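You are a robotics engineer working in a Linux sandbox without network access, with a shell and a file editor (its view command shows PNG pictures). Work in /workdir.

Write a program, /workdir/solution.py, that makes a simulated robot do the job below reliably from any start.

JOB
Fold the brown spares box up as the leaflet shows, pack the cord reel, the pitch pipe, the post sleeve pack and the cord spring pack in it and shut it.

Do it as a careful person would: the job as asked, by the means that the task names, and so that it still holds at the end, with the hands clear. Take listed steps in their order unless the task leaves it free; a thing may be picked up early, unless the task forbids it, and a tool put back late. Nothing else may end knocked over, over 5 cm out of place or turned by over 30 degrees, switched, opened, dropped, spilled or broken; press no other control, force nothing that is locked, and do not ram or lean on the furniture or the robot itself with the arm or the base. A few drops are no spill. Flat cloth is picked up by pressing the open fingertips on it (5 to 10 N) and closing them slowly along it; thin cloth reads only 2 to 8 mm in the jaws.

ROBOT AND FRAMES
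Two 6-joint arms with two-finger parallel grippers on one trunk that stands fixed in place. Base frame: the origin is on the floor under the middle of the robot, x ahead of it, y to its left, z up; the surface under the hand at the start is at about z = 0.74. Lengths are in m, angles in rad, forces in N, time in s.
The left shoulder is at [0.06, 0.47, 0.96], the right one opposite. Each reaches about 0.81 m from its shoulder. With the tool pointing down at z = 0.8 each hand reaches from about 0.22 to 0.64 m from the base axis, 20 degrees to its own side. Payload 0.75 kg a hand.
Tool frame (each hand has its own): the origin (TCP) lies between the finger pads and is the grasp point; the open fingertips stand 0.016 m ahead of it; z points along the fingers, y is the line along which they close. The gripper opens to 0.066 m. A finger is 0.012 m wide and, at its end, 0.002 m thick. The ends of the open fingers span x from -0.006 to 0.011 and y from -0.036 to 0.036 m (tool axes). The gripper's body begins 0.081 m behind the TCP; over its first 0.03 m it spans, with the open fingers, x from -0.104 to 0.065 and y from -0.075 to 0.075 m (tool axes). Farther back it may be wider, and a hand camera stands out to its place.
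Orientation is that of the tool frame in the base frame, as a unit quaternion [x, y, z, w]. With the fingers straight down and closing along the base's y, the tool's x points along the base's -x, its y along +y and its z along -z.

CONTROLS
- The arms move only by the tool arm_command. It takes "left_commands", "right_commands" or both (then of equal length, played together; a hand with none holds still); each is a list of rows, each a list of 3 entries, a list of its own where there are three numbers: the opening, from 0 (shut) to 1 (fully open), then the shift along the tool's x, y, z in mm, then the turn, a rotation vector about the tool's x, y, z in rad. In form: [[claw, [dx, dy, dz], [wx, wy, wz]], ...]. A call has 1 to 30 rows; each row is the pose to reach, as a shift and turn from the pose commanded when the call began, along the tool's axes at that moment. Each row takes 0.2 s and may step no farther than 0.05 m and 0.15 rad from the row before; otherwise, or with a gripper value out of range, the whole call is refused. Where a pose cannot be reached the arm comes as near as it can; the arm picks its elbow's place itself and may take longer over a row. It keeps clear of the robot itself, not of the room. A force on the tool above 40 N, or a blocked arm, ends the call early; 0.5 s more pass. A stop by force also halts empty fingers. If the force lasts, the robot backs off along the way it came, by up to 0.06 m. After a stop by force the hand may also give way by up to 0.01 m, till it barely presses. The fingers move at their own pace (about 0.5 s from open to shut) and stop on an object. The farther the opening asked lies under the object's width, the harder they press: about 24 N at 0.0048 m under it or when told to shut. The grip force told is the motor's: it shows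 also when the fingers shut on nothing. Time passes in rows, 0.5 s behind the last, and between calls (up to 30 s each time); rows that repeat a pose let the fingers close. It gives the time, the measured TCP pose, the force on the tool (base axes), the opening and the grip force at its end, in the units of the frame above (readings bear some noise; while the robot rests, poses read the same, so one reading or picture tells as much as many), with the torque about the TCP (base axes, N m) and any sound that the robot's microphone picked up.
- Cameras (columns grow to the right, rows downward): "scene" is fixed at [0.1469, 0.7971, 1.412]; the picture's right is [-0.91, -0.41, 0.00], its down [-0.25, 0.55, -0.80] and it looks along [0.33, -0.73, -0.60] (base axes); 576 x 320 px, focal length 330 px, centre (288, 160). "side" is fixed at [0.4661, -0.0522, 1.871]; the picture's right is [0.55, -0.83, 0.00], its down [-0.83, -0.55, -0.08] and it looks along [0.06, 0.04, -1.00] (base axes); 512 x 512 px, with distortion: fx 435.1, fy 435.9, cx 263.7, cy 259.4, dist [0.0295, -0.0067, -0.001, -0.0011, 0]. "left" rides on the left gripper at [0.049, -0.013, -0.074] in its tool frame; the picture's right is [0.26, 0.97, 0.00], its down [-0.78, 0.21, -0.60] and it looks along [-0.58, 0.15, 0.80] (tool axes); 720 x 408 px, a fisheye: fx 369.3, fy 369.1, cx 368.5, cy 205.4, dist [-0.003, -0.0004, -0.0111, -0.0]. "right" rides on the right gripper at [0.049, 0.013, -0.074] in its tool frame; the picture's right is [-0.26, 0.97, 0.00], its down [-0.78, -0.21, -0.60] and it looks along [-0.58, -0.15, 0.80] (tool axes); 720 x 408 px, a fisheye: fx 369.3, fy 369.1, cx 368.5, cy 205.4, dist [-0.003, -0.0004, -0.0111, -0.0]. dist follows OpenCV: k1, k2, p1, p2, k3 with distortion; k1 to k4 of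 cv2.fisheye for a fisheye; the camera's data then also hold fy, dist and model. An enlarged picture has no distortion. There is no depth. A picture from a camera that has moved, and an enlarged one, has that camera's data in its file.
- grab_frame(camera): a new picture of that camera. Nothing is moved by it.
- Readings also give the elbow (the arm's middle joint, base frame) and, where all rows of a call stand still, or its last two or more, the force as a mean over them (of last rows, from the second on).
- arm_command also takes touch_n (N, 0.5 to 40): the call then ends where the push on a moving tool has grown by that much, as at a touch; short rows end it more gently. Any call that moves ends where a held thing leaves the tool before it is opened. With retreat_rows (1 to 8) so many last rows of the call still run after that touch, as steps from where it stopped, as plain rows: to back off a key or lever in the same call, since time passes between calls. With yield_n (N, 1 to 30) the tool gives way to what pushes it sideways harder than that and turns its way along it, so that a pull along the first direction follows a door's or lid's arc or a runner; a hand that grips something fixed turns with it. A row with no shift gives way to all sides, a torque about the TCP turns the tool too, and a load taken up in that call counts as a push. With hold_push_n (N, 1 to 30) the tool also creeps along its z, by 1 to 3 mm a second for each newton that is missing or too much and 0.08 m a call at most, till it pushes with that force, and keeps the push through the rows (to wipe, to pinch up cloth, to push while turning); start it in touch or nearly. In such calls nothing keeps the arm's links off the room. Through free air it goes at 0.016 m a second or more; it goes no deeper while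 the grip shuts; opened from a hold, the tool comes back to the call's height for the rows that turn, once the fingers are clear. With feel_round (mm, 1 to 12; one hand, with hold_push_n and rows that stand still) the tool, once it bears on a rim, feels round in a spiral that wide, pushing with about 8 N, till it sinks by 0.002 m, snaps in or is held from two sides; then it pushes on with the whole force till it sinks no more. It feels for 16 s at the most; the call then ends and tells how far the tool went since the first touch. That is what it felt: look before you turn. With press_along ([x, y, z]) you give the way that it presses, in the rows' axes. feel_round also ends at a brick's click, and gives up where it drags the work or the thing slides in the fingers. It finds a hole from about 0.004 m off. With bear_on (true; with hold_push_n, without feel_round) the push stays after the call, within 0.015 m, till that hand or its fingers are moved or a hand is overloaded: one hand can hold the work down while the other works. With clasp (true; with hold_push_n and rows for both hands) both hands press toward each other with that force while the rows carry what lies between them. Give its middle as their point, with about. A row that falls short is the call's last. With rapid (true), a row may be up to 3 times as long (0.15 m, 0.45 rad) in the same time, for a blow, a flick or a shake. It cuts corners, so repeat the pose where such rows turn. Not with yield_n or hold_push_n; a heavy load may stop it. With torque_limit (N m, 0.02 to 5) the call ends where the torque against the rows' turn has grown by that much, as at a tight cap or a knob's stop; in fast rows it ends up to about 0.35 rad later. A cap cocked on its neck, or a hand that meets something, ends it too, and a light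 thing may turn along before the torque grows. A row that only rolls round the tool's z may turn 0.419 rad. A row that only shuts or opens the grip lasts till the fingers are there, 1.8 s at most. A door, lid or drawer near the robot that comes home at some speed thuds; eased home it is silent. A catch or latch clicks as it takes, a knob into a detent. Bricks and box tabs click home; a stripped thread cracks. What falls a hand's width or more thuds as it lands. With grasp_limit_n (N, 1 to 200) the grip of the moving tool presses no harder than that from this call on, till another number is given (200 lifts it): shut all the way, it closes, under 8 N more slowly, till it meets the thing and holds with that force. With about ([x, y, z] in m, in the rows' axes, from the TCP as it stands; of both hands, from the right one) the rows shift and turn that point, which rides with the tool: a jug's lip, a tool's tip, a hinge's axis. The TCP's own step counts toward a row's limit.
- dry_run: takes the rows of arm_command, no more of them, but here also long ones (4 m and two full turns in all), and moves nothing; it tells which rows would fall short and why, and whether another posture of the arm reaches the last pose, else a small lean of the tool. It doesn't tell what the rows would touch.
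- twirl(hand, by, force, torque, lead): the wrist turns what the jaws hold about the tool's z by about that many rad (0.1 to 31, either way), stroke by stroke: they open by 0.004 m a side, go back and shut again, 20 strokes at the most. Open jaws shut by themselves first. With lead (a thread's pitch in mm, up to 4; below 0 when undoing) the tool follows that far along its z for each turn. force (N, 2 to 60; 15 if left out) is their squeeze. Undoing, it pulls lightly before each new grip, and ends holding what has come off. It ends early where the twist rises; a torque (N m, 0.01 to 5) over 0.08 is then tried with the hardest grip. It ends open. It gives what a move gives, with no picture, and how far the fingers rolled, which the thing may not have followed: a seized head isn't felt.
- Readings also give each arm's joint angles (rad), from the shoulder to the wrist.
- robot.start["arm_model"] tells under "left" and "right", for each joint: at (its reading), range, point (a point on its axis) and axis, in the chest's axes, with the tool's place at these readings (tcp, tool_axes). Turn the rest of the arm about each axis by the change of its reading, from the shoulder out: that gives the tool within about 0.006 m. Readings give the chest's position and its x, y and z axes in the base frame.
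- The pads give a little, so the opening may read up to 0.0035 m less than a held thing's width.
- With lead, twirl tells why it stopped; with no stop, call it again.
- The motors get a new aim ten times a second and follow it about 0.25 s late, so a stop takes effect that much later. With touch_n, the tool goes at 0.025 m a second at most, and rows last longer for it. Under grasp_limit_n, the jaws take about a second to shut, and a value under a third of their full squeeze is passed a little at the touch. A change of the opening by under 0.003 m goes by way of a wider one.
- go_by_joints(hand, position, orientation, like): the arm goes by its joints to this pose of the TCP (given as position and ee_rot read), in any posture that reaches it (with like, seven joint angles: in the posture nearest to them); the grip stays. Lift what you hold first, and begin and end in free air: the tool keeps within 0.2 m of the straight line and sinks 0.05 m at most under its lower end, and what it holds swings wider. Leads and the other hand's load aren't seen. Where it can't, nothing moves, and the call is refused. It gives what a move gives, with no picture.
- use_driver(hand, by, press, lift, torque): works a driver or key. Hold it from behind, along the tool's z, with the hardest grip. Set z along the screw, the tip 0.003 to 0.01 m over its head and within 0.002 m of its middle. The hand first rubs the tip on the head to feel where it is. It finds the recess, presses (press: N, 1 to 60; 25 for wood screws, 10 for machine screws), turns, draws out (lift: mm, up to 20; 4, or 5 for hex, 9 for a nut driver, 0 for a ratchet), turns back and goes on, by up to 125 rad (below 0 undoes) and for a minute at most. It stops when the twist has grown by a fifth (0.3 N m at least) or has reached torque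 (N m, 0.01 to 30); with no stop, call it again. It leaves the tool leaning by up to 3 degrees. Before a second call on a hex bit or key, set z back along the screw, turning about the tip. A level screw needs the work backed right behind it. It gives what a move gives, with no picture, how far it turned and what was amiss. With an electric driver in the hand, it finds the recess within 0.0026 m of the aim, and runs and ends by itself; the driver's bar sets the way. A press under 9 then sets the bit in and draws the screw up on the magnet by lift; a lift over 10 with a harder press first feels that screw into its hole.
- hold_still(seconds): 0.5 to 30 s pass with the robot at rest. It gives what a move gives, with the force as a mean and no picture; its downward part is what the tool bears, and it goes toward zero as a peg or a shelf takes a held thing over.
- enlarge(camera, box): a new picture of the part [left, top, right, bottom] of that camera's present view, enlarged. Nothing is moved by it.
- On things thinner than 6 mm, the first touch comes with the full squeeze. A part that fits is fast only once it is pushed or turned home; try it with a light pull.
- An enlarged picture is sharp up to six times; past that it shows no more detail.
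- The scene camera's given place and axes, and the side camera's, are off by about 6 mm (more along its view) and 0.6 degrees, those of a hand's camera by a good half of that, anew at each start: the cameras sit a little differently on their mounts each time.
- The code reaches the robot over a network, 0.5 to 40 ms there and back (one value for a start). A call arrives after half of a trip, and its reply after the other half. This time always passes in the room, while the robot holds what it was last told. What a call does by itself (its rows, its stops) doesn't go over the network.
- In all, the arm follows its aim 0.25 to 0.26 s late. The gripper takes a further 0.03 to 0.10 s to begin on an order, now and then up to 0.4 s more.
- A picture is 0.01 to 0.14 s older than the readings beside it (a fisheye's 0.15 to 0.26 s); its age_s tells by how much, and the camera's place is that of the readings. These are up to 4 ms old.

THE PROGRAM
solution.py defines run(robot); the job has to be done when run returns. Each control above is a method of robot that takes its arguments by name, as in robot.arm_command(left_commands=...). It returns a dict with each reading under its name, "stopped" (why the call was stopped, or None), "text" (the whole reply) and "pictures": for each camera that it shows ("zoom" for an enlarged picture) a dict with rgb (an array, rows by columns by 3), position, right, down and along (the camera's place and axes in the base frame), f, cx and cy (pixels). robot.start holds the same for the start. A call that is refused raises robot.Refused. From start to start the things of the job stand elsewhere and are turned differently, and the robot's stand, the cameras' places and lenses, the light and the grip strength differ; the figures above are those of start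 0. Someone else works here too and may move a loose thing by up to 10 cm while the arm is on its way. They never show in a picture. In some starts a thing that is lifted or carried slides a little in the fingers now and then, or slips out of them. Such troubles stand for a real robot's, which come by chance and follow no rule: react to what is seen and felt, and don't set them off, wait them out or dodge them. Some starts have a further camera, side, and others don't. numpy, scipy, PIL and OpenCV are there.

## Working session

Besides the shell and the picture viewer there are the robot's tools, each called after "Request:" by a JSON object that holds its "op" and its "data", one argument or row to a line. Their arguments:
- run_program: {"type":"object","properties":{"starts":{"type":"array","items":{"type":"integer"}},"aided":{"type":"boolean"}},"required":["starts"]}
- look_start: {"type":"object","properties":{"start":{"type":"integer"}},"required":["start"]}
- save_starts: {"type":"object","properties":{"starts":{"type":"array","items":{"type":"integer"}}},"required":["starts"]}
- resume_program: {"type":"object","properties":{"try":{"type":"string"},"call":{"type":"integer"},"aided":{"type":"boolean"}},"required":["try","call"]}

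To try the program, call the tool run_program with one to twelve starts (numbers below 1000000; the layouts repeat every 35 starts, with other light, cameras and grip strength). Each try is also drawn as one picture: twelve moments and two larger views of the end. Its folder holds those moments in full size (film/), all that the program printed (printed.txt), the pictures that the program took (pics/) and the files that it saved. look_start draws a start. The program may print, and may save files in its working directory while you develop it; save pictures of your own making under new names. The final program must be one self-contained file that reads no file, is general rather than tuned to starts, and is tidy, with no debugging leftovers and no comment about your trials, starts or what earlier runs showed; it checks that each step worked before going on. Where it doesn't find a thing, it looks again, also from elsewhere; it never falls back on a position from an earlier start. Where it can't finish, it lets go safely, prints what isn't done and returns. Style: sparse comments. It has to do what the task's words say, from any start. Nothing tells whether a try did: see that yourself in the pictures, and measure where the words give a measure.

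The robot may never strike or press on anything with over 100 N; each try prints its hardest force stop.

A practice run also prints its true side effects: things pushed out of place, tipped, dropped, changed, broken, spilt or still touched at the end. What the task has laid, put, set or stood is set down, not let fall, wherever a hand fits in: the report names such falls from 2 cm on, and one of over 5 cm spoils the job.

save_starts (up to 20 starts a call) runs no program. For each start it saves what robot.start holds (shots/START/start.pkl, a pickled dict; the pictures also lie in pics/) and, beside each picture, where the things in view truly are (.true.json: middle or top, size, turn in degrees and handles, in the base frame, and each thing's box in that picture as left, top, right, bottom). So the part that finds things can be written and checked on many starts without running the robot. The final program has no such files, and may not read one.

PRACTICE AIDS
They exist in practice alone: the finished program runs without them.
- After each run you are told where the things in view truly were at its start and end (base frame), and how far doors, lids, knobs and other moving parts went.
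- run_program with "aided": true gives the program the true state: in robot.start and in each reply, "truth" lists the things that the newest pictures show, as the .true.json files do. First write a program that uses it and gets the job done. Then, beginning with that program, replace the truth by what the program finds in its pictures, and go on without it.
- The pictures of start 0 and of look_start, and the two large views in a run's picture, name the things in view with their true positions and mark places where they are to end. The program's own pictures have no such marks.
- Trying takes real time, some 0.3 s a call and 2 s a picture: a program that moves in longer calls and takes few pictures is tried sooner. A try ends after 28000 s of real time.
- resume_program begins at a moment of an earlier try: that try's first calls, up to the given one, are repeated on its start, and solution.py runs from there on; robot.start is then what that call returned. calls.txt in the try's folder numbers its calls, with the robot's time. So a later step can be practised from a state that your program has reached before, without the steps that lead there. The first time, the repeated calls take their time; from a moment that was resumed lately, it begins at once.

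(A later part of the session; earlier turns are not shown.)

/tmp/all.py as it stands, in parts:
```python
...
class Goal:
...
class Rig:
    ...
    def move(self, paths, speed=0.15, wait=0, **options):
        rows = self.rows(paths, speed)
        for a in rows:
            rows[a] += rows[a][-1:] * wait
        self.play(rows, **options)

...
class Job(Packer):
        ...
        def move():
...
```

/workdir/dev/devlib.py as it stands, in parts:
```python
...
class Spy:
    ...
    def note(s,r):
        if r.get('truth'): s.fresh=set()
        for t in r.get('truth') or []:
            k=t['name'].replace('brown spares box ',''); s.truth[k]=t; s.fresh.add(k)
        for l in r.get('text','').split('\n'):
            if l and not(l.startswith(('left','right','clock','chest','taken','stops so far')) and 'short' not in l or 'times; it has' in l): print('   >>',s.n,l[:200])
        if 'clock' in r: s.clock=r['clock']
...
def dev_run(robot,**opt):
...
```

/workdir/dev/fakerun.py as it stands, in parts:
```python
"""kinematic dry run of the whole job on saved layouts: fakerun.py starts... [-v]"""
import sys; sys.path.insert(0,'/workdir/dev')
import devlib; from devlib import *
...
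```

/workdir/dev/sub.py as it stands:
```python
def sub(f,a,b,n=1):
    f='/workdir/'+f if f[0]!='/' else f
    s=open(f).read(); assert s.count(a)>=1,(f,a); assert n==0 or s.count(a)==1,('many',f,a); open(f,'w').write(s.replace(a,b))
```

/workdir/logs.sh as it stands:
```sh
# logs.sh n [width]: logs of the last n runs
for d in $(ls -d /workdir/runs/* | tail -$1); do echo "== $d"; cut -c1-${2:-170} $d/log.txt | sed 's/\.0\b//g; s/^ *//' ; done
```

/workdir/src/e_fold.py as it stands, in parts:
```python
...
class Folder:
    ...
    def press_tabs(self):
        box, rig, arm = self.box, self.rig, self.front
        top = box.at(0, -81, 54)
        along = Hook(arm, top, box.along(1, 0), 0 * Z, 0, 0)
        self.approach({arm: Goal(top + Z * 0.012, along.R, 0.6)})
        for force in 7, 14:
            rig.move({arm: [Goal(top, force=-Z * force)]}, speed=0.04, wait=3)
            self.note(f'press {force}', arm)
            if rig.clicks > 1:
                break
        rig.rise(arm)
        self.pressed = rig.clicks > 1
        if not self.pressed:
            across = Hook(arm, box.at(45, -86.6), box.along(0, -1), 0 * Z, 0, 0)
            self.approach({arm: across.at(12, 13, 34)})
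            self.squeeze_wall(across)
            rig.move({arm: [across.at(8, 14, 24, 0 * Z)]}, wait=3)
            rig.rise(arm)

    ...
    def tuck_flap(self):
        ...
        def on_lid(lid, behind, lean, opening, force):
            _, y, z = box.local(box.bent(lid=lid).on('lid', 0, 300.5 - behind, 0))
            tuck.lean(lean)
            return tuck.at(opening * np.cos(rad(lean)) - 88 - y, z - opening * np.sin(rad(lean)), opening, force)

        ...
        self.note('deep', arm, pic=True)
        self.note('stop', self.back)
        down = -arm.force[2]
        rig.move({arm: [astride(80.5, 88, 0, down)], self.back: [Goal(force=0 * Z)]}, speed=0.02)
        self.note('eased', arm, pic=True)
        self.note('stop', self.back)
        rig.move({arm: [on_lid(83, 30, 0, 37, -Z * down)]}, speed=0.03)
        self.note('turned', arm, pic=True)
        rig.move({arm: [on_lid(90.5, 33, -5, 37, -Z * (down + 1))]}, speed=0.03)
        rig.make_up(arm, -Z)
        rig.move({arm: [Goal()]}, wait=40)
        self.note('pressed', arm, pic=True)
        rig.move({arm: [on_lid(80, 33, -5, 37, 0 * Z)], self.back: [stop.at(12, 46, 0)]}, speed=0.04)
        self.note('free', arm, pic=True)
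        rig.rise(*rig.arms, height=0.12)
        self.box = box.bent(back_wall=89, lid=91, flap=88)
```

View /workdir/runs/075_start18/film.png

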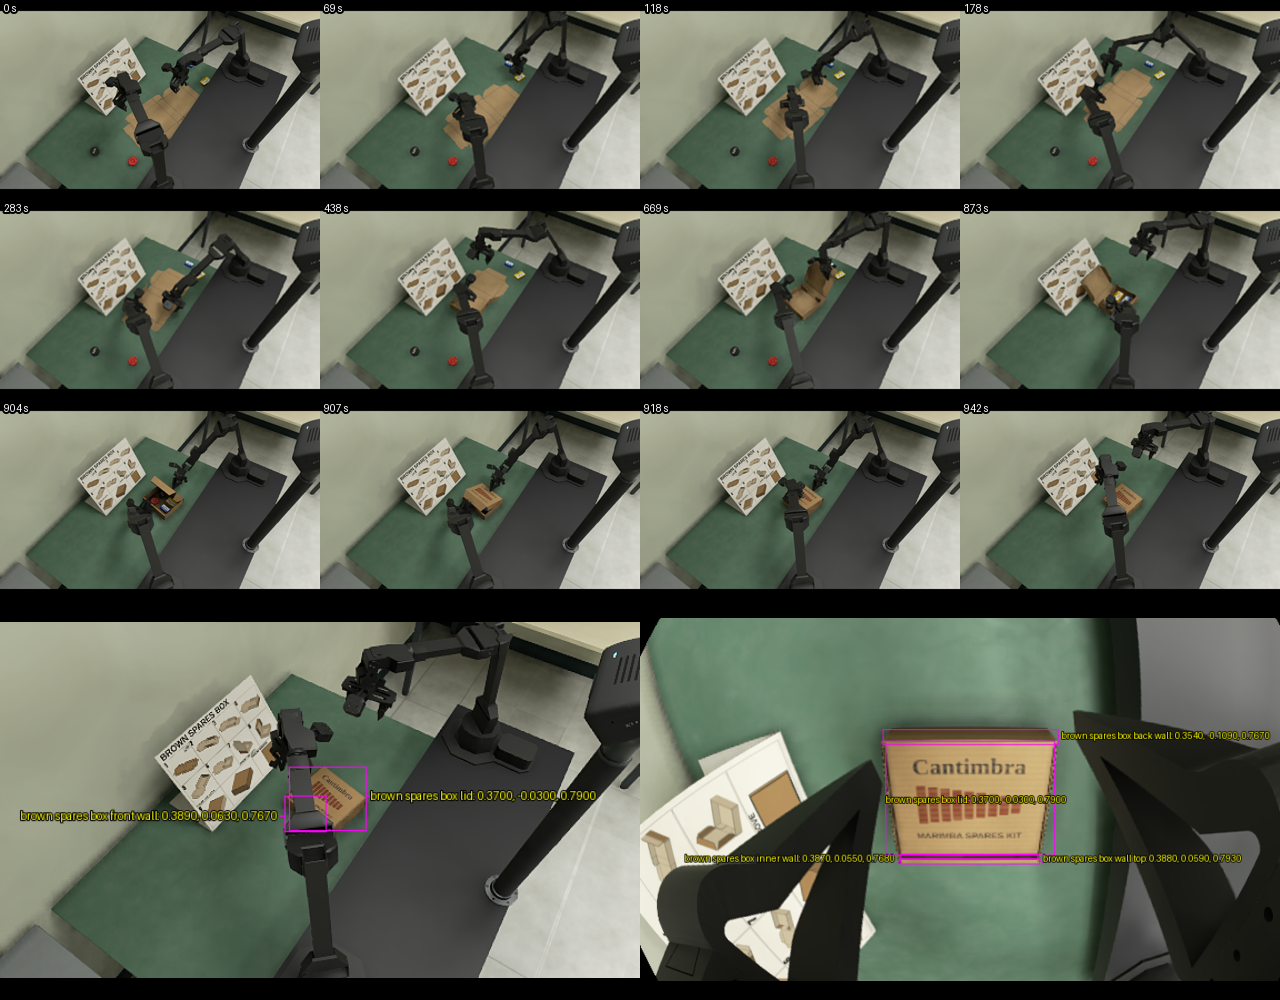

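```bash
cd /workdir; ./logs.sh 1 190
```

```text
== /workdir/runs/075_start18
resumed /workdir/runs/074_start18/state_0512.pkl
[512] t=838 real=903 packing the cord spring pack
[514] cord spring pack found (0.59) [0.396 -0.411] err [6.1 5.4 0] tilt 0
[519] width 34.7 
[523] width 34.7 
[524] width 34.7 
[531] t=864 fit [388 5.5 269] err [-2 4.5 1]  n=483/553 mis=0.004
[531] cord spring pack found (1.23) [0.358 -0.04] err [-2 3.9 1] tilt 0
[531] t=864 real=943 moving the box into reach
[534] near: misfit 0.005 shift [-0.5 0.3 0] 1
[536] side taken: p [97 -38 27] err [0 -1.7 -1.2] F [0 -0 6] w 1.9 N 33 FBE=89 d[2 -4.5 -1]
[545] t=885 fit [367.2 -21.6 169.5] err [-1.8 3.4 1.5]  n=478/580 mis=0.004
[545] t=885 real=981 shutting the lid
[554] near: misfit 0.009 shift [-0 0 0] 0
[556] behind: p [0 155 44] err [0.1 2.2 -2.4] F [-4 5 3] w 0 N 26 BW=41 lid=27 FBE=89 d[1.8 -3.4 -1]
[558] 52 32: p [0 122 56] err [0.3 0.6 -1.9] F [-1 3 -4] w 0 N 26 BW=50 lid=30 FBE=89 d[2.8 -3.4 -1.5]
[560] 68 37: p [-1 104 63] err [-0.5 1.7 -2.4] F [-1 3 -5] w 0 N 26 BW=67 lid=30 FBE=89 d[2.8 -3.4 -1.5]
[562] 85 41: p [0 84 65] err [0.3 1.5 -1.5] F [-4 6 5] w 0 N 26 BW=84 lid=36 FBE=89 d[2.8 -4.4 -1.6]
[564] 90 45: p [0 76 64] err [0.2 1.2 -2] F [-3 7 6] w 0 N 26 BW=90 lid=38 d[2.8 -4.4 -1.5]
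[566] 90 54: p [1 72 62] err [0.8 4.5 -5.9] F [-5 11 6] w 0 N 26 BW=90 lid=51 flap=62 d[3.8 -3.4 -1.5]
[568] 90 62: p [1 63 62] err [1.4 6.2 -7.5] F [-3 11 5] w 0 N 25 BW=91 lid=64 flap=62 d[3.8 -3.4 -1]
[569] stop: p [1 -89 31] err [1 0.5 -0.7] F [-4 -6 5] w 0 N 26 BW=91 lid=64 flap=62 d[3.8 -3.4 -1]
[573] above: p [-0 -47 146] err [-0.4 -0.1 0.7] F [11 11 1] w 37 N 0 flap=62 d[3.8 0.6 -1]
[575] caught: p [-1 -65 102] err [-0.7 -1 -1] F [0 1 5] w 37.1 N 1 lid=68 d[3.8 0.6 -1]
[577] backed: p [0 89 44] err [0.2 1.9 -3] F [-4 4 3] w 0 N 26 lid=68 d[3.8 0.6 -1]
[579] 70 85: p [0 -56 98] err [0.5 0.4 0.4] F [-7 -10 3] w 37.4 N 1 BW=86 lid=74 FBE=89 flap=81 d[4.8 -1.4 -0.8]
[581] 70 106: p [1 -50 97] err [1.2 0.9 1.6] F [-7 -12 2] w 37.8 N 2 BW=85 lid=73 FBE=89 flap=100 d[4.8 -1.4 -1]
[583] 75 108: p [0 -51 86] err [0.4 2 2.5] F [8 3 -0] w 37.8 N 2 BW=86 lid=78 FBE=89 flap=108 d[4.8 -1.4 -0.8]
[585] 80.5 104: p [0 -55 70] err [0.3 1.5 0.3] F [10 4 -1] w 37.4 N 2 BW=87 lid=83 FBE=89 flap=105 d[4.8 -1.4 -0.8]
[586] deep: p [0 -55 70] err [0.3 1.5 0.3] F [10 4 -1] w 37.4 N 2 BW=87 lid=83 FBE=89 flap=105 d[4.8 -1.4 -0.8]
[587] stop: p [1 87 43] err [1.4 -0.5 -3.7] F [-2 6 1] w 0 N 25 BW=87 lid=83 FBE=89 flap=104 d[4.8 -1.4 -0.8]
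[589] eased: p [0 -60 71] err [0.3 0.9 0.2] F [9 7 -1] w 37.1 N 1 BW=87 lid=83 FBE=89 flap=93 d[4.8 -1.4 -0.5]
[590] stop: p [1 87 43] err [0.9 -0.5 -3.8] F [-2 1 0] w 0 N 26 BW=87 lid=83 FBE=89 flap=93 d[4.8 -1.4 -0.5]
[592] turned: p [1 -64 70] err [0.7 -0.6 -0.1] F [-8 -8 2] w 37 N 0 BW=87 lid=86 FBE=89 flap=91 d[4.8 -1.4 -1]
[596] pressed: p [-1 -62 51] err [-0.5 -0.6 -3.3] F [-5 -6 2] w 37 N 0 lid=94 FBE=89 flap=86 d[4.8 -1.4 -0.5]
[598] free: p [1 -60 79] err [0.9 -0.1 1.1] F [0 -0 -5] w 37 N 0 lid=94 FBE=89 flap=86 d[4.8 -1.4 -0.5]
[604] t=942 fit [370.1 -17.5 169.5] err [-1.9 5.5 0.5] BW=86(88) lid=94(94) n=638/745 mis=0.003
[604] t=942 real=1086 END
done t=942 real=1086
```

```bash
cd /workdir; cat > /tmp/e3.py <<'EOF'
import sys; sys.path.insert(0,'/workdir/dev')
from sub import sub
sub('src/e_fold.py',"on_lid(90.5, 33, -5, 37, -Z * (down + 1))","on_lid(90.5, 33, -5, 37, -Z * 0.5)")
EOF
python3 /tmp/e3.py; cat src/*.py > /tmp/all.py
cat > solution.py <<'EOF'
import sys; sys.path.insert(0,'/workdir/dev')
from devlib import *
def run(robot): dev_run(robot, trust=False, pics=True, notes=True, stop='back ear')
EOF
```

```text
(no output)
```

Request:
{"op": "resume_program", "data": {
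  "try": "074_start5",
  "call": 278,
  "aided": true
}}

```text
start 5: the program ran to its end; ended at 457 s after 37 calls; force stops 0; side effects: none; picture: runs/076_start5/film.png
truly, at the start (base frame, m): brown spares box middle [0.419, 0.119, 0.741], turned -172.0 degrees; cord reel middle [0.348, 0.378, 0.751], turned 176.0 degrees; brown spares box inside top [0.419, 0.117, 0.743], turned -172.0 degrees; pitch pipe middle [0.539, 0.362, 0.749], turned -23.0 degrees; post sleeve pack middle [0.317, -0.304, 0.75], turned -81.0 degrees; cord spring pack middle [0.388, -0.306, 0.749], turned -107.0 degrees; brown spares box right lid wing middle [0.34, -0.117, 0.741], turned to 0.0 degrees (shut 90.0, open 0.0); brown spares box right back ear middle [0.314, -0.009, 0.741], turned to 0.0 degrees (shut 90.0, open 0.0); brown spares box lid middle [0.45, -0.098, 0.741], turned to 0.0 degrees (shut 90.0, open 0.0); brown spares box back wall middle [0.435, 0.008, 0.741], turned to -0.0 degrees (shut 90.0, open 0.0); brown spares box front wall middle [0.403, 0.23, 0.741], turned to -0.0 degrees (shut 90.0, open 0.0); brown spares box wall top middle [0.398, 0.259, 0.741], turned to -0.0 degrees (shut 90.0, open 0.0); brown spares box right front ear middle [0.282, 0.213, 0.741], turned to -0.0 degrees (shut 90.0, open 0.0); brown spares box inner wall middle [0.394, 0.287, 0.741], turned to -0.0 degrees (shut 90.0, open 0.0); brown spares box lid flap middle [0.465, -0.199, 0.741], turned to 0.0 degrees (shut 90.0, open 0.0); brown spares box right side middle [0.298, 0.102, 0.741], turned to 0.0 degrees (shut 90.0, open 0.0)
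truly, at the end (base frame, m): brown spares box middle [0.428, 0.04, 0.742], turned -178.0 degrees; cord reel middle [0.348, 0.378, 0.751], turned 176.0 degrees; brown spares box inside top [0.428, 0.038, 0.743], turned -178.0 degrees; pitch pipe middle [0.539, 0.362, 0.749], turned -23.0 degrees; post sleeve pack middle [0.301, -0.376, 0.75], turned -92.0 degrees; cord spring pack middle [0.399, -0.389, 0.749], turned -119.0 degrees; brown spares box wall top middle [0.425, 0.123, 0.793], turned to 84.3 degrees (shut 90.0, open 0.0); brown spares box front wall middle [0.425, 0.126, 0.767], turned to 89.5 degrees (shut 90.0, open 0.0); brown spares box inner wall middle [0.425, 0.119, 0.768], turned to 94.9 degrees (shut 90.0, open 0.0); brown spares box left front ear middle [0.492, 0.125, 0.768], turned to 89.6 degrees (shut 90.0, open 0.0); brown spares box right front ear middle [0.358, 0.121, 0.767], turned to 89.6 degrees (shut 90.0, open 0.0); brown spares box left back ear middle [0.537, -0.067, 0.767], turned to -16.9 degrees (shut 90.0, open 0.0); brown spares box right back ear middle [0.319, -0.071, 0.767], turned to -34.6 degrees (shut 90.0, open 0.0); brown spares box lid middle [0.435, -0.18, 0.741], turned to 0.0 degrees (shut 90.0, open 0.0); brown spares box back wall middle [0.432, -0.073, 0.742], turned to -0.0 degrees (shut 90.0, open 0.0); brown spares box left lid wing middle [0.547, -0.179, 0.742], turned to 0.2 degrees (shut 90.0, open 0.0)
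truly, parts that move: brown spares box right lid wing turns from 90 (shut) to 0 (open) degrees: 0 at the start, 0 to 0.2 on the way, 0.2 at the end; brown spares box right back ear turns from 90 (shut) to 0 (open) degrees: 0 at the start, -68.1 to 1.5 on the way, -34.6 at the end; brown spares box lid turns from 90 (shut) to 0 (open) degrees: 0 at the start, -0.1 to 0 on the way, 0 at the end; brown spares box back wall turns from 90 (shut) to 0 (open) degrees: -0 at the start, -1.8 to 1.1 on the way, -0 at the end; brown spares box front wall turns from 90 (shut) to 0 (open) degrees: -0 at the start, -0 to 90.5 on the way, 89.5 at the end; brown spares box wall top turns from 90 (shut) to 0 (open) degrees: -0 at the start, -0 to 97.4 on the way, 84.3 at the end; brown spares box right front ear turns from 90 (shut) to 0 (open) degrees: -0 at the start, -68.1 to 156.1 on the way, 89.6 at the end; brown spares box inner wall turns from 90 (shut) to 0 (open) degrees: -0 at the start, -0 to 109.4 on the way, 94.9 at the end
halted
```

```bash
cd /workdir; ./logs.sh 1 190
```

```text
== /workdir/runs/076_start5
resumed /workdir/runs/074_start5/state_0278.pkl
[278] t=420 real=447 pressing the tabs home
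[282] near: misfit 0.008 shift [-0.2 2.1 -0] 119
[284] press 7: p [-2 -82 55] err [-1.8 -0.8 1.4] F [0 0 22] w 39.9 N 0 WT=70 IW=108 d[0.4 -3.1 0.2]
[286] press 14: p [-2 -82 55] err [-1.8 -1 1.3] F [-1 1 28] w 39.9 N 0 WT=70 IW=108 d[1.4 -3.1 -0.3]
[293] near: misfit 0.030 shift [1.4 2.3 0.1] 23
[295] squeezed: p [45 -83 14] err [-0.3 0.6 2.3] F [8 8 -0] w 8.3 N 23 WT=71 IW=109 d[1.4 -3.1 0.2]
>> 296 heard: click, click
[297] rocked: p [48 -82 13] err [2.5 1.1 1.6] F [-6 -7 13] w 9.2 N 23 WT=79 IW=101 d[3.4 -3.1 -0.3]
[303] t=446 fit [427.6 42.1 182] err [-0.4 3.1 -0.1] WT=90(79) IW=90(100) n=619/725 mis=0.002
[303] t=446 real=487 pressing the tabs home
[308] near: misfit 0.009 shift [0.4 2.1 -0.2] 120
[310] press 7: p [-1 -83 54] err [-1.2 -1.5 0.1] F [1 1 17] w 40 N 0 WT=84 IW=95 d[0.4 -3.1 0]
[315] t=457 fit [427.5 42.3 182.1] err [-0.5 2.3 -0] WT=90(84) n=607/719 mis=0.002
[315] t=457 real=506 folding the far back ear in
halted t=457 real=506
```

```bash
cd /workdir; cat > /tmp/e4.py <<'EOF'
import sys; sys.path.insert(0,'/workdir/dev')
from sub import sub
sub('src/e_fold.py','''        for force in 7, 14:
            rig.move({arm: [Goal(top, force=-Z * force)]}, speed=0.04, wait=3)
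            self.note(f'press {force}', arm)
            if rig.clicks > 1:
                break
''','''        rig.move({arm: [Goal(top, force=-Z * 13)]}, speed=0.04, wait=6)
        self.note('press', arm)
''')
EOF
python3 /tmp/e4.py; cat src/*.py > /tmp/all.py; grep -n "def press_tabs" -A18 src/e_fold.py
cat > solution.py <<'EOF'
import sys; sys.path.insert(0,'/workdir/dev')
from devlib import *
def run(robot): dev_run(robot, trust=False, pics=False, notes=True)
EOF
```

```text
279:    def press_tabs(self):
280-        box, rig, arm = self.box, self.rig, self.front
281-        top = box.at(0, -81, 54)
282-        along = Hook(arm, top, box.along(1, 0), 0 * Z, 0, 0)
283-        self.approach({arm: Goal(top + Z * 0.012, along.R, 0.6)})
284-        rig.move({arm: [Goal(top, force=-Z * 13)]}, speed=0.04, wait=6)
285-        self.note('press', arm)
286-        rig.rise(arm)
287-        self.pressed = rig.clicks > 1
288-        if not self.pressed:
289-            across = Hook(arm, box.at(45, -86.6), box.along(0, -1), 0 * Z, 0, 0)
290-            self.approach({arm: across.at(12, 13, 34)})
291-            self.squeeze_wall(across)
292-            rig.move({arm: [across.at(8, 14, 24, 0 * Z)]}, wait=3)
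293-            rig.rise(arm)
294-
295-    def side_grasp(self, box, sign):
296-        R = frame(box.along(0, 0.5, -1), box.along(sign, 0))
297-        return Goal(standing(box.at(96.5, -36, 26), R), R, 0, 0 * Z)
```

Request:
{"op": "run_program", "data": {
  "starts": [1,2,3,10],
  "aided": true
}}

```text
start 1: the program ran to its end; ended at 699 s after 440 calls; force stops 2, the hardest at 40 N; side effects: none; picture: runs/077_start1/film.png
truly, at the start (base frame, m): brown spares box middle [0.4, 0.019, 0.741], turned 162.0 degrees; cord reel middle [0.619, 0.273, 0.751], turned 154.0 degrees; brown spares box inside top [0.4, 0.018, 0.743], turned 162.0 degrees; pitch pipe middle [0.297, 0.279, 0.749], turned -164.0 degrees; post sleeve pack middle [0.536, -0.27, 0.75], turned -69.0 degrees; cord spring pack middle [0.559, -0.367, 0.749], turned 108.0 degrees; brown spares box right front ear middle [0.318, 0.163, 0.741], turned to -0.0 degrees (shut 90.0, open 0.0); brown spares box wall top middle [0.443, 0.154, 0.741], turned to -0.0 degrees (shut 90.0, open 0.0); brown spares box inner wall middle [0.451, 0.181, 0.741], turned to -0.0 degrees (shut 90.0, open 0.0); brown spares box front wall middle [0.434, 0.126, 0.741], turned to -0.0 degrees (shut 90.0, open 0.0); brown spares box right side middle [0.284, 0.056, 0.741], turned to 0.0 degrees (shut 90.0, open 0.0); brown spares box right back ear middle [0.25, -0.051, 0.741], turned to 0.0 degrees (shut 90.0, open 0.0); brown spares box left front ear middle [0.55, 0.09, 0.741], turned to -0.0 degrees (shut 90.0, open 0.0); brown spares box right lid wing middle [0.227, -0.159, 0.741], turned to 0.0 degrees (shut 90.0, open 0.0); brown spares box back wall middle [0.366, -0.088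, 0.741], turned to -0.0 degrees (shut 90.0, open 0.0); brown spares box lid middle [0.334, -0.19, 0.741], turned to 0.0 degrees (shut 90.0, open 0.0)
truly, at the end (base frame, m): brown spares box middle [0.428, 0.16, 0.741], turned 177.0 degrees; cord reel middle [0.561, 0.299, 0.751], turned 155.0 degrees; brown spares box inside top [0.428, 0.158, 0.743], turned 177.0 degrees; pitch pipe middle [0.297, 0.279, 0.749], turned -164.0 degrees; post sleeve pack middle [0.484, -0.431, 0.75], turned -87.0 degrees; cord spring pack middle [0.559, -0.367, 0.749], turned 108.0 degrees; brown spares box wall top middle [0.433, 0.243, 0.793], turned to 88.4 degrees (shut 90.0, open 0.0); brown spares box front wall middle [0.433, 0.247, 0.767], turned to 89.4 degrees (shut 90.0, open 0.0); brown spares box inner wall middle [0.432, 0.24, 0.768], turned to 90.8 degrees (shut 90.0, open 0.0); brown spares box left front ear middle [0.5, 0.24, 0.767], turned to 89.6 degrees (shut 90.0, open 0.0); brown spares box right front ear middle [0.366, 0.247, 0.767], turned to 89.6 degrees (shut 90.0, open 0.0); brown spares box lid flap middle [0.41, -0.154, 0.795], turned to 5.4 degrees (shut 90.0, open 0.0); brown spares box right lid wing middle [0.304, -0.053, 0.766], turned to 0.3 degrees (shut 90.0, open 0.0); brown spares box lid middle [0.416, -0.056, 0.765], turned to 13.5 degrees (shut 90.0, open 0.0); brown spares box right side middle [0.332, 0.165, 0.767], turned to 90.7 degrees (shut 90.0, open 0.0); brown spares box left side middle [0.524, 0.155, 0.767], turned to 90.1 degrees (shut 90.0, open 0.0)
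truly, parts that move: brown spares box right front ear turns from 90 (shut) to 0 (open) degrees: -0 at the start, -66.1 to 156.6 on the way, 89.6 at the end; brown spares box wall top turns from 90 (shut) to 0 (open) degrees: -0 at the start, -0 to 98.2 on the way, 88.4 at the end; brown spares box inner wall turns from 90 (shut) to 0 (open) degrees: -0 at the start, -0 to 110 on the way, 90.8 at the end; brown spares box front wall turns from 90 (shut) to 0 (open) degrees: -0 at the start, -0 to 90.5 on the way, 89.4 at the end; brown spares box right side turns from 90 (shut) to 0 (open) degrees: 0 at the start, 0 to 157.2 on the way, 90.7 at the end; brown spares box right back ear turns from 90 (shut) to 0 (open) degrees: 0 at the start, -66.1 to 151.8 on the way, 88.1 at the end; brown spares box left front ear turns from 90 (shut) to 0 (open) degrees: -0 at the start, -37.9 to 152.6 on the way, 89.6 at the end; brown spares box right lid wing turns from 90 (shut) to 0 (open) degrees: 0 at the start, 0 to 0.4 on the way, 0.3 at the end
not done: raising the back wall (stopped in row 12 (right hand): the force on the tool passed its limit at 40 N (the readings are from after the stop); the commanded pose is now the measured one)

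start 2: the program ran to its end; ended at 1110 s after 748 calls; force stops 1, the hardest at 42 N; side effects: none; picture: runs/077_start2/film.png
truly, at the start (base frame, m): brown spares box middle [0.395, 0.125, 0.741], turned 154.0 degrees; cord reel middle [0.444, 0.397, 0.751], turned -47.0 degrees; brown spares box inside top [0.394, 0.123, 0.743], turned 154.0 degrees; pitch pipe middle [0.598, 0.412, 0.749], turned -116.0 degrees; post sleeve pack middle [0.476, -0.25, 0.75], turned -134.0 degrees; cord spring pack middle [0.608, -0.254, 0.749], turned -126.0 degrees; brown spares box inner wall middle [0.47, 0.277, 0.741], turned to -0.0 degrees (shut 90.0, open 0.0); brown spares box wall top middle [0.458, 0.251, 0.741], turned to -0.0 degrees (shut 90.0, open 0.0); brown spares box front wall middle [0.445, 0.225, 0.741], turned to -0.0 degrees (shut 90.0, open 0.0); brown spares box right front ear middle [0.335, 0.279, 0.741], turned to -0.0 degrees (shut 90.0, open 0.0); brown spares box lid middle [0.298, -0.072, 0.741], turned to -0.0 degrees (shut 90.0, open 0.0); brown spares box left lid wing middle [0.397, -0.124, 0.741], turned to 0.0 degrees (shut 90.0, open 0.0); brown spares box back wall middle [0.345, 0.024, 0.741], turned to -0.0 degrees (shut 90.0, open 0.0); brown spares box left back ear middle [0.455, -0.03, 0.741], turned to 0.0 degrees (shut 90.0, open 0.0); brown spares box lid flap middle [0.253, -0.164, 0.741], turned to 0.0 degrees (shut 90.0, open 0.0); brown spares box left front ear middle [0.554, 0.172, 0.741], turned to -0.0 degrees (shut 90.0, open 0.0)
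truly, at the end (base frame, m): brown spares box middle [0.378, 0.021, 0.741], turned 168.0 degrees; cord reel middle [0.41, -0.014, 0.754], turned 178.0 degrees; brown spares box inside top [0.378, 0.019, 0.743], turned 168.0 degrees; pitch pipe middle [0.424, 0.044, 0.752], turned 122.0 degrees; post sleeve pack middle [0.329, 0.002, 0.753], turned 167.0 degrees; cord spring pack middle [0.342, 0.06, 0.752], turned 167.0 degrees; brown spares box wall top middle [0.396, 0.103, 0.792], turned to 93.4 degrees (shut 90.0, open 0.0); brown spares box front wall middle [0.396, 0.106, 0.767], turned to 89.5 degrees (shut 90.0, open 0.0); brown spares box lid flap middle [0.315, -0.273, 0.796], turned to 68.0 degrees (shut 90.0, open 0.0); brown spares box inner wall middle [0.395, 0.099, 0.767], turned to 85.8 degrees (shut 90.0, open 0.0); brown spares box right lid wing middle [0.241, -0.171, 0.779], turned to 86.2 degrees (shut 90.0, open 0.0); brown spares box left lid wing middle [0.422, -0.21, 0.78], turned to 90.0 degrees (shut 90.0, open 0.0); brown spares box lid middle [0.332, -0.192, 0.759], turned to 9.4 degrees (shut 90.0, open 0.0); brown spares box right front ear middle [0.33, 0.117, 0.767], turned to 89.6 degrees (shut 90.0, open 0.0); brown spares box left front ear middle [0.462, 0.088, 0.767], turned to 89.6 degrees (shut 90.0, open 0.0); brown spares box right back ear middle [0.294, -0.047, 0.767], turned to 88.9 degrees (shut 90.0, open 0.0)
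truly, parts that move: brown spares box inner wall turns from 90 (shut) to 0 (open) degrees: -0 at the start, -0 to 109.6 on the way, 85.8 at the end; brown spares box wall top turns from 90 (shut) to 0 (open) degrees: -0 at the start, -0 to 97.7 on the way, 93.4 at the end; brown spares box front wall turns from 90 (shut) to 0 (open) degrees: -0 at the start, -0 to 90.6 on the way, 89.5 at the end; brown spares box right front ear turns from 90 (shut) to 0 (open) degrees: -0 at the start, -41.9 to 154.8 on the way, 89.6 at the end; brown spares box lid turns from 90 (shut) to 0 (open) degrees: -0 at the start, -0.2 to 58.6 on the way, 9.4 at the end; brown spares box left lid wing turns from 90 (shut) to 0 (open) degrees: 0 at the start, -0.1 to 151.9 on the way, 90 at the end; brown spares box back wall turns from 90 (shut) to 0 (open) degrees: -0 at the start, -0.1 to 90.5 on the way, 2 at the end; brown spares box left back ear turns from 90 (shut) to 0 (open) degrees: 0 at the start, -29.8 to 153 on the way, 88.8 at the end
not done: shutting the lid (the box has moved)

start 3: the program ran to its end; ended at 674 s after 444 calls; force stops 2, the hardest at 40 N; side effects: none; picture: runs/077_start3/film.png
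truly, at the start (base frame, m): brown spares box middle [0.437, 0.072, 0.741], turned -179.0 degrees; cord reel middle [0.495, 0.335, 0.751], turned -145.0 degrees; brown spares box inside top [0.437, 0.07, 0.743], turned -179.0 degrees; pitch pipe middle [0.378, 0.354, 0.749], turned 3.0 degrees; post sleeve pack middle [0.333, -0.351, 0.75], turned 123.0 degrees; cord spring pack middle [0.474, -0.427, 0.749], turned -156.0 degrees; brown spares box right lid wing middle [0.33, -0.153, 0.741], turned to 0.0 degrees (shut 90.0, open 0.0); brown spares box right back ear middle [0.318, -0.042, 0.741], turned to 0.0 degrees (shut 90.0, open 0.0); brown spares box lid middle [0.442, -0.147, 0.741], turned to 0.0 degrees (shut 90.0, open 0.0); brown spares box back wall middle [0.44, -0.04, 0.741], turned to -0.0 degrees (shut 90.0, open 0.0); brown spares box right front ear middle [0.313, 0.182, 0.741], turned to -0.0 degrees (shut 90.0, open 0.0); brown spares box front wall middle [0.435, 0.184, 0.741], turned to -0.0 degrees (shut 90.0, open 0.0); brown spares box wall top middle [0.434, 0.213, 0.741], turned to -0.0 degrees (shut 90.0, open 0.0); brown spares box inner wall middle [0.434, 0.241, 0.741], turned to -0.0 degrees (shut 90.0, open 0.0); brown spares box lid flap middle [0.444, -0.25, 0.741], turned to 0.0 degrees (shut 90.0, open 0.0); brown spares box right side middle [0.315, 0.069, 0.741], turned to 0.0 degrees (shut 90.0, open 0.0)
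truly, at the end (base frame, m): brown spares box middle [0.427, 0.043, 0.741], turned -175.0 degrees; cord reel middle [0.539, 0.353, 0.751], turned -142.0 degrees; brown spares box inside top [0.427, 0.041, 0.743], turned -175.0 degrees; pitch pipe middle [0.378, 0.354, 0.749], turned 3.0 degrees; post sleeve pack middle [0.333, -0.384, 0.75], turned 116.0 degrees; cord spring pack middle [0.474, -0.427, 0.749], turned -156.0 degrees; brown spares box wall top middle [0.42, 0.126, 0.793], turned to 88.6 degrees (shut 90.0, open 0.0); brown spares box inner wall middle [0.42, 0.122, 0.768], turned to 90.6 degrees (shut 90.0, open 0.0); brown spares box front wall middle [0.42, 0.129, 0.767], turned to 89.4 degrees (shut 90.0, open 0.0); brown spares box right front ear middle [0.353, 0.12, 0.767], turned to 89.6 degrees (shut 90.0, open 0.0); brown spares box left front ear middle [0.487, 0.131, 0.767], turned to 89.6 degrees (shut 90.0, open 0.0); brown spares box right side middle [0.331, 0.035, 0.767], turned to 90.5 degrees (shut 90.0, open 0.0); brown spares box right lid wing middle [0.333, -0.187, 0.757], turned to 0.7 degrees (shut 90.0, open 0.0); brown spares box left side middle [0.523, 0.05, 0.767], turned to 90.3 degrees (shut 90.0, open 0.0); brown spares box lid flap middle [0.452, -0.275, 0.775], turned to 7.8 degrees (shut 90.0, open 0.0); brown spares box right back ear middle [0.366, -0.046, 0.767], turned to 88.7 degrees (shut 90.0, open 0.0)
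truly, parts that move: brown spares box right lid wing turns from 90 (shut) to 0 (open) degrees: 0 at the start, 0 to 0.8 on the way, 0.7 at the end; brown spares box right back ear turns from 90 (shut) to 0 (open) degrees: 0 at the start, -64.5 to 152.8 on the way, 88.7 at the end; brown spares box lid turns from 90 (shut) to 0 (open) degrees: 0 at the start, -0.1 to 68.6 on the way, 7.1 at the end; brown spares box back wall turns from 90 (shut) to 0 (open) degrees: -0 at the start, -0.2 to 5.9 on the way, 2.8 at the end; brown spares box right front ear turns from 90 (shut) to 0 (open) degrees: -0 at the start, -64.5 to 155.2 on the way, 89.6 at the end; brown spares box front wall turns from 90 (shut) to 0 (open) degrees: -0 at the start, -0 to 90.5 on the way, 89.4 at the end; brown spares box wall top turns from 90 (shut) to 0 (open) degrees: -0 at the start, -0 to 97.4 on the way, 88.6 at the end; brown spares box inner wall turns from 90 (shut) to 0 (open) degrees: -0 at the start, -0 to 112.4 on the way, 90.6 at the end
not done: raising the back wall (stopped in row 13 (right hand): the arm was blocked; the commanded pose is now the measured one)

start 10: the program ran to its end; ended at 919 s after 616 calls; force stops 0; side effects: none; picture: runs/077_start10/film.png
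truly, at the start (base frame, m): brown spares box middle [0.397, 0.056, 0.741], turned 24.0 degrees; cord reel middle [0.543, 0.493, 0.751], turned -127.0 degrees; brown spares box inside top [0.396, 0.057, 0.743], turned 24.0 degrees; pitch pipe middle [0.27, 0.447, 0.749], turned -93.0 degrees; post sleeve pack middle [0.281, -0.283, 0.75], turned -109.0 degrees; cord spring pack middle [0.438, -0.394, 0.749], turned -122.0 degrees; brown spares box left front ear middle [0.331, -0.097, 0.741], turned to -0.0 degrees (shut 90.0, open 0.0); brown spares box front wall middle [0.443, -0.047, 0.741], turned to -0.0 degrees (shut 90.0, open 0.0); brown spares box left side middle [0.285, 0.006, 0.741], turned to 0.0 degrees (shut 90.0, open 0.0); brown spares box wall top middle [0.454, -0.073, 0.741], turned to -0.0 degrees (shut 90.0, open 0.0); brown spares box inner wall middle [0.466, -0.099, 0.741], turned to -0.0 degrees (shut 90.0, open 0.0); brown spares box right lid wing middle [0.409, 0.304, 0.741], turned to 0.0 degrees (shut 90.0, open 0.0); brown spares box right back ear middle [0.463, 0.207, 0.741], turned to 0.0 degrees (shut 90.0, open 0.0); brown spares box lid middle [0.308, 0.256, 0.741], turned to 0.0 degrees (shut 90.0, open 0.0); brown spares box back wall middle [0.352, 0.158, 0.741], turned to -0.0 degrees (shut 90.0, open 0.0); brown spares box lid flap middle [0.267, 0.35, 0.741], turned to 0.0 degrees (shut 90.0, open 0.0)
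truly, at the end (base frame, m): brown spares box middle [0.374, 0.019, 0.741], turned 10.0 degrees; cord reel middle [0.328, 0.045, 0.754], turned -68.0 degrees; brown spares box inside top [0.373, 0.021, 0.743], turned 10.0 degrees; pitch pipe middle [0.341, -0.018, 0.752], turned -133.0 degrees; post sleeve pack middle [0.414, 0.055, 0.753], turned 10.0 degrees; cord spring pack middle [0.424, -0.002, 0.752], turned 9.0 degrees; brown spares box wall top middle [0.389, -0.063, 0.793], turned to 88.2 degrees (shut 90.0, open 0.0); brown spares box lid flap middle [0.387, -0.055, 0.77], turned to 86.8 degrees (shut 90.0, open 0.0); brown spares box front wall middle [0.389, -0.066, 0.767], turned to 89.4 degrees (shut 90.0, open 0.0); brown spares box inner wall middle [0.388, -0.059, 0.768], turned to 91.0 degrees (shut 90.0, open 0.0); brown spares box back wall middle [0.358, 0.106, 0.767], turned to 87.5 degrees (shut 90.0, open 0.0); brown spares box left front ear middle [0.323, -0.075, 0.767], turned to 89.6 degrees (shut 90.0, open 0.0); brown spares box right front ear middle [0.455, -0.05, 0.767], turned to 89.6 degrees (shut 90.0, open 0.0); brown spares box lid middle [0.372, 0.026, 0.792], turned to 92.9 degrees (shut 90.0, open 0.0); brown spares box right back ear middle [0.426, 0.114, 0.767], turned to 89.4 degrees (shut 90.0, open 0.0); brown spares box left back ear middle [0.292, 0.089, 0.767], turned to 89.5 degrees (shut 90.0, open 0.0)
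truly, parts that move: brown spares box left front ear turns from 90 (shut) to 0 (open) degrees: -0 at the start, -69.7 to 151.2 on the way, 89.6 at the end; brown spares box front wall turns from 90 (shut) to 0 (open) degrees: -0 at the start, -0 to 90.5 on the way, 89.4 at the end; brown spares box left side turns from 90 (shut) to 0 (open) degrees: 0 at the start, -0.1 to 158.2 on the way, 90.5 at the end; brown spares box wall top turns from 90 (shut) to 0 (open) degrees: -0 at the start, -0 to 97.3 on the way, 88.2 at the end; brown spares box inner wall turns from 90 (shut) to 0 (open) degrees: -0 at the start, -0 to 110.1 on the way, 91 at the end; brown spares box right lid wing turns from 90 (shut) to 0 (open) degrees: 0 at the start, -0.8 to 152.3 on the way, 90.2 at the end; brown spares box right back ear turns from 90 (shut) to 0 (open) degrees: 0 at the start, -67.2 to 154.9 on the way, 89.4 at the end; brown spares box lid turns from 90 (shut) to 0 (open) degrees: 0 at the start, -0.1 to 92.9 on the way, 92.9 at the end
done
```

```bash
cd /workdir; for d in runs/077_*; do echo == $d; grep -h "FAILED\|not done\|^done\|crash\|force" $d/log.txt | cut -c1-150; done
```

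```text
== runs/077_start1
   >> 364 stopped in row 16 (right hand): the force on the tool passed its limit at 40 N (the readings are from after the stop); the commanded pose is
  [364] FAILED: stopped in row 16 (right hand): the force on the tool passed its limit at 40 N (the readings are from after the stop); the commanded p
   >> 394 stopped in row 12 (right hand): the force on the tool passed its limit at 40 N (the readings are from after the stop); the commanded pose is
  [394] FAILED: stopped in row 12 (right hand): the force on the tool passed its limit at 40 N (the readings are from after the stop); the commanded p
devlib.Failed: stopped in row 12 (right hand): the force on the tool passed its limit at 40 N (the readings are from after the stop); the commanded po
not done: raising the back wall (stopped in row 12 (right hand): the force on the tool passed its limit at 40 N (the readings are from after the stop)
== runs/077_start10
done t=919 real=1412
== runs/077_start2
  [550] FAILED: the cord reel is not between the jaws
   >> 672 stopped in row 6 (right hand): the force on the tool passed its limit at 42 N (the readings are from after the stop); the commanded pose is 
  [672] FAILED: stopped in row 6 (right hand): the force on the tool passed its limit at 42 N (the readings are from after the stop); the commanded po
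  [695] FAILED: the box has moved
not done: shutting the lid (the box has moved) t=1110 real=1619
== runs/077_start3
   >> 351 stopped in row 16 (right hand): the force on the tool passed its limit at 40 N (the readings are from after the stop); the commanded pose is
  [351] FAILED: stopped in row 16 (right hand): the force on the tool passed its limit at 40 N (the readings are from after the stop); the commanded p
   >> 381 stopped in row 15 (right hand): the force on the tool passed its limit at 40 N (the readings are from after the stop); the commanded pose is
  [381] FAILED: stopped in row 15 (right hand): the force on the tool passed its limit at 40 N (the readings are from after the stop); the commanded p
  [427] FAILED: stopped in row 13 (right hand): the arm was blocked; the commanded pose is now the measured one
not done: raising the back wall (stopped in row 13 (right hand): the arm was blocked; the commanded pose is now the measured one) t=674 real=1049
```

```bash
cd /workdir; for s in 1 3; do echo == $s; sed -n '/raising the back/,$p' runs/077_start$s/log.txt | grep -v "^  File\|^    [a-z]\|Traceback\|\^^" | sed 's/\.0\b//g; s/^ *//' | cut -c1-130; done; echo; sed -n '/raising the back/,/far wing/p' runs/077_start10/log.txt | sed 's/\.0\b//g; s/^ *//' | cut -c1-130
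```

```text
== 1
[347] t=524 real=819 raising the back wall
[352] near: misfit 0.002 shift [-0.7 -1.4 0.4] 18
[353] side taken: p [96 -35 28] err [-0.7 0.7 -0.7] F [-7 -6 2] w 1.8 N 33 
[357] tipped: p [81 -35 81] err [0.1 1.1 -0.1] F [10 7 -4] w 1.8 N 33 
[359] under: p [59 310 99] err [0.8 2.4 -2.8] F [-0 2 -6] w 0 N 26 
[362] steep: p [60 60 228] err [1.7 -0 -0.5] F [-6 4 0] w 0 N 26 
[363] rest: p [57 327 139] err [-0.9 1 -3.3] F [0 -1 -4] w 0 N 26 
>> 364 stopped in row 16 (right hand): the force on the tool passed its limit at 40 N (the readings are from after the stop); the 
[364] FAILED: stopped in row 16 (right hand): the force on the tool passed its limit at 40 N (the readings are from after the stop
[375] t=574 fit [408.4 127.3 174.9] err [-2.6 -0.7 0.2] BW=5 lid=26(25) flap=2(4) n=519/571 mis=0.001
[375] t=574 real=897 raising the back wall
[382] near: misfit 0.002 shift [1.5 1 -0.1] 11
[383] side taken: p [95 -36 29] err [-1.8 -0.4 -0.1] F [10 3 -0] w 1.8 N 33 
[387] tipped: p [80 -38 78] err [-1.2 -1.9 -3.1] F [10 4 -5] w 1.8 N 34 
[389] under: p [58 308 102] err [0.2 1.3 -0.2] F [-2 0 -5] w 0 N 25 
[392] steep: p [59 60 229] err [1.4 0.2 0.8] F [-0 2 1] w 0 N 26 
[393] rest: p [58 323 141] err [0 -2.2 -1.3] F [7 -4 -3] w 0 N 26 
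>> 394 stopped in row 12 (right hand): the force on the tool passed its limit at 40 N (the readings are from after the stop); the 
[394] FAILED: stopped in row 12 (right hand): the force on the tool passed its limit at 40 N (the readings are from after the stop
[408] t=628 fit [426 159 177.1] err [-4 1 0.4] BW=3 lid=5 flap=4(4) n=501/540 mis=0.002
[408] t=628 real=977 raising the back wall
[412] near: misfit 0.023 shift [0.4 2.2 -0.6] 6
[413] side taken: p [96 -37 27] err [-0.6 -0.7 -1.6] F [-3 -1 3] w 1.8 N 33 
[417] tipped: p [80 -37 77] err [-1 -1.3 -4.4] F [11 3 -4] w 1.8 N 33 
[419] under: p [59 307 102] err [0.8 0.3 -0.6] F [-1 1 -5] w 0 N 25 
[422] steep: p [57 60 230] err [-0.6 0.1 1.2] F [-8 8 -1] w 0 N 25 
[423] rest: p [59 326 144] err [1.1 0.7 1.3] F [8 -5 -3] w 0 N 25 
[424] low: p [58 145 20] err [0.3 -1.3 0.3] F [-9 8 3] w 0 N 26 
[427] holder: p [97 -39 27] err [0.2 -3 -1.8] F [-2 -1 9] w 1.8 N 33 
[427] up: p [47 78 49] err [-10.8 -12 5.7] F [-3 4 2] w 0 N 25 
[428] rest: p [57 277 270] err [-1 0.7 -1.4] F [-1 1 -5] w 0 N 24 
[436] t=693 fit [424.1 161.4 177.1] err [-3.9 1.4 0.4] BW=3 lid=12(14) flap=5(5) n=532/588 mis=0.002
devlib.Failed: stopped in row 12 (right hand): the force on the tool passed its limit at 40 N (the readings are from after the sto
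not done: raising the back wall (stopped in row 12 (right hand): the force on the tool passed its limit at 40 N (the readings are 
== 3
[332] t=498 real=793 raising the back wall
[339] near: misfit 0.003 shift [-0.7 -5.5 0.1] 25
[340] side taken: p [97 -36 28] err [0.5 0.4 -0.4] F [-10 -7 1] w 1.9 N 33 
[344] tipped: p [81 -34 79] err [0 1.7 -2.4] F [10 8 -3] w 1.9 N 33 
[346] under: p [59 310 99] err [1.4 2.4 -3] F [-1 1 -5] w 0 N 24 
[349] steep: p [60 61 227] err [1.7 1 -1.2] F [-6 3 1] w 0 N 24 
[350] rest: p [57 327 139] err [-0.7 1.2 -3.4] F [-0 -1 -5] w 0 N 24 
>> 351 stopped in row 16 (right hand): the force on the tool passed its limit at 40 N (the readings are from after the stop); the 
[351] FAILED: stopped in row 16 (right hand): the force on the tool passed its limit at 40 N (the readings are from after the stop
[362] t=549 fit [413.2 124.1 177.2] err [1.2 0.1 -0.1] BW=6 lid=23(24) flap=9(8) n=558/618 mis=0.001
[362] t=549 real=868 raising the back wall
[369] near: misfit 0.002 shift [-1.7 -5.1 0.4] 16
[370] side taken: p [97 -38 29] err [0.1 -2.2 -0.2] F [-10 -3 2] w 1.9 N 33 
[374] tipped: p [82 -36 80] err [0.7 -0.3 -1.5] F [10 5 -4] w 1.9 N 32 
[376] under: p [58 307 102] err [-0.1 -0.2 -0.2] F [0 1 -6] w 0 N 22 
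[379] steep: p [60 59 230] err [2.3 -1.6 1.7] F [-5 6 0] w 0 N 23 
[380] rest: p [56 326 140] err [-1.5 0.7 -2.5] F [8 -4 -4] w 0 N 23 
>> 381 stopped in row 15 (right hand): the force on the tool passed its limit at 40 N (the readings are from after the stop); the 
[381] FAILED: stopped in row 15 (right hand): the force on the tool passed its limit at 40 N (the readings are from after the stop
[395] t=602 fit [433.5 162.3 179.7] err [0.5 1.3 -0.3] BW=6 lid=24(25) flap=8(8) n=515/562 mis=0.002
[395] t=602 real=956 moving the box into reach
[402] near: misfit 0.003 shift [0.7 -3 0] 15
[403] side taken: p [97 -37 29] err [0.6 -0.7 0.3] F [11 4 0] w 1.9 N 32 
[412] t=623 fit [408.2 26.7 181.7] err [1.2 0.7 0.2]  n=531/586 mis=0.003
[412] t=623 real=980 raising the back wall
[415] near: misfit 0.038 shift [-2.8 -5.9 0.1] 6
[416] side taken: p [97 -37 28] err [0.2 -0.6 -1.1] F [3 2 6] w 1.9 N 33 
[420] tipped: p [80 -36 79] err [-1.5 -0.4 -2.6] F [10 7 -4] w 1.9 N 33 
[422] under: p [60 308 103] err [2 0.9 0.4] F [1 -0 -5] w 0 N 24 
[425] steep: p [59 58 231] err [0.8 -1.8 2.4] F [-4 3 2] w 0 N 24 
[426] rest: p [59 324 141] err [0.8 -2 -1.6] F [1 -0 -5] w 0 N 24 
>> 427 stopped in row 13 (right hand): the arm was blocked; the commanded pose is now the measured one
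[427] FAILED: stopped in row 13 (right hand): the arm was blocked; the commanded pose is now the measured one
[440] t=669 fit [427.9 43.9 184.6] err [0.9 0.9 -0.1] BW=2 lid=7 flap=7(8) n=573/621 mis=0.002
devlib.Failed: stopped in row 13 (right hand): the arm was blocked; the commanded pose is now the measured one
not done: raising the back wall (stopped in row 13 (right hand): the arm was blocked; the commanded pose is now the measured one) 

[344] t=499 real=805 raising the back wall
[349] near: misfit 0.003 shift [-0.5 -3 -0.4] 47
[350] side taken: p [96 -36 28] err [-0 -0.2 -0.2] F [-8 -6 1] w 1.8 N 31 
[354] tipped: p [81 -35 85] err [-0.1 0.7 3.8] F [9 7 -2] w 1.8 N 32 
[356] under: p [58 309 101] err [-0 2.2 -1.4] F [1 1 -6] w 0 N 24 
[359] steep: p [61 60 228] err [2.7 -0.5 -0.2] F [-5 6 1] w 0 N 25 
[360] rest: p [56 325 140] err [-1.7 -1 -2.6] F [0 -0 -5] w 0 N 24 
[361] low: p [59 148 20] err [1.3 1.5 0.6] F [-7 5 4] w 0 N 25 
[364] holder: p [97 -38 28] err [0.2 -2.4 -0.3] F [-3 -4 11] w 1.8 N 32 
[364] up: p [55 85 41] err [-3 -5.4 -2.1] F [-4 8 1] w 0 N 25 
[365] rest: p [58 277 271] err [0.4 0.7 -0.6] F [1 0 -5] w 0 N 24 
[372] t=558 fit [427.3 -40.5 -1.5] err [-5.7 -2.5 -0.2] BW=38 lid=34(25) flap=-10(1) n=313/410 mis=0.005
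[372] t=558 real=895 moving the box into reach
[379] near: misfit 0.002 shift [3.9 3.6 1] 6
[380] side taken: p [95 -37 27] err [-1.3 -1.2 -2.1] F [-1 -1 4] w 1.8 N 32 
[389] t=577 fit [365.1 13.5 10.9] err [-4.9 -6.5 0.2] lid=34(24) flap=-10(1) n=301/377 mis=0.011
[389] t=577 real=927 folding the far wing in
```

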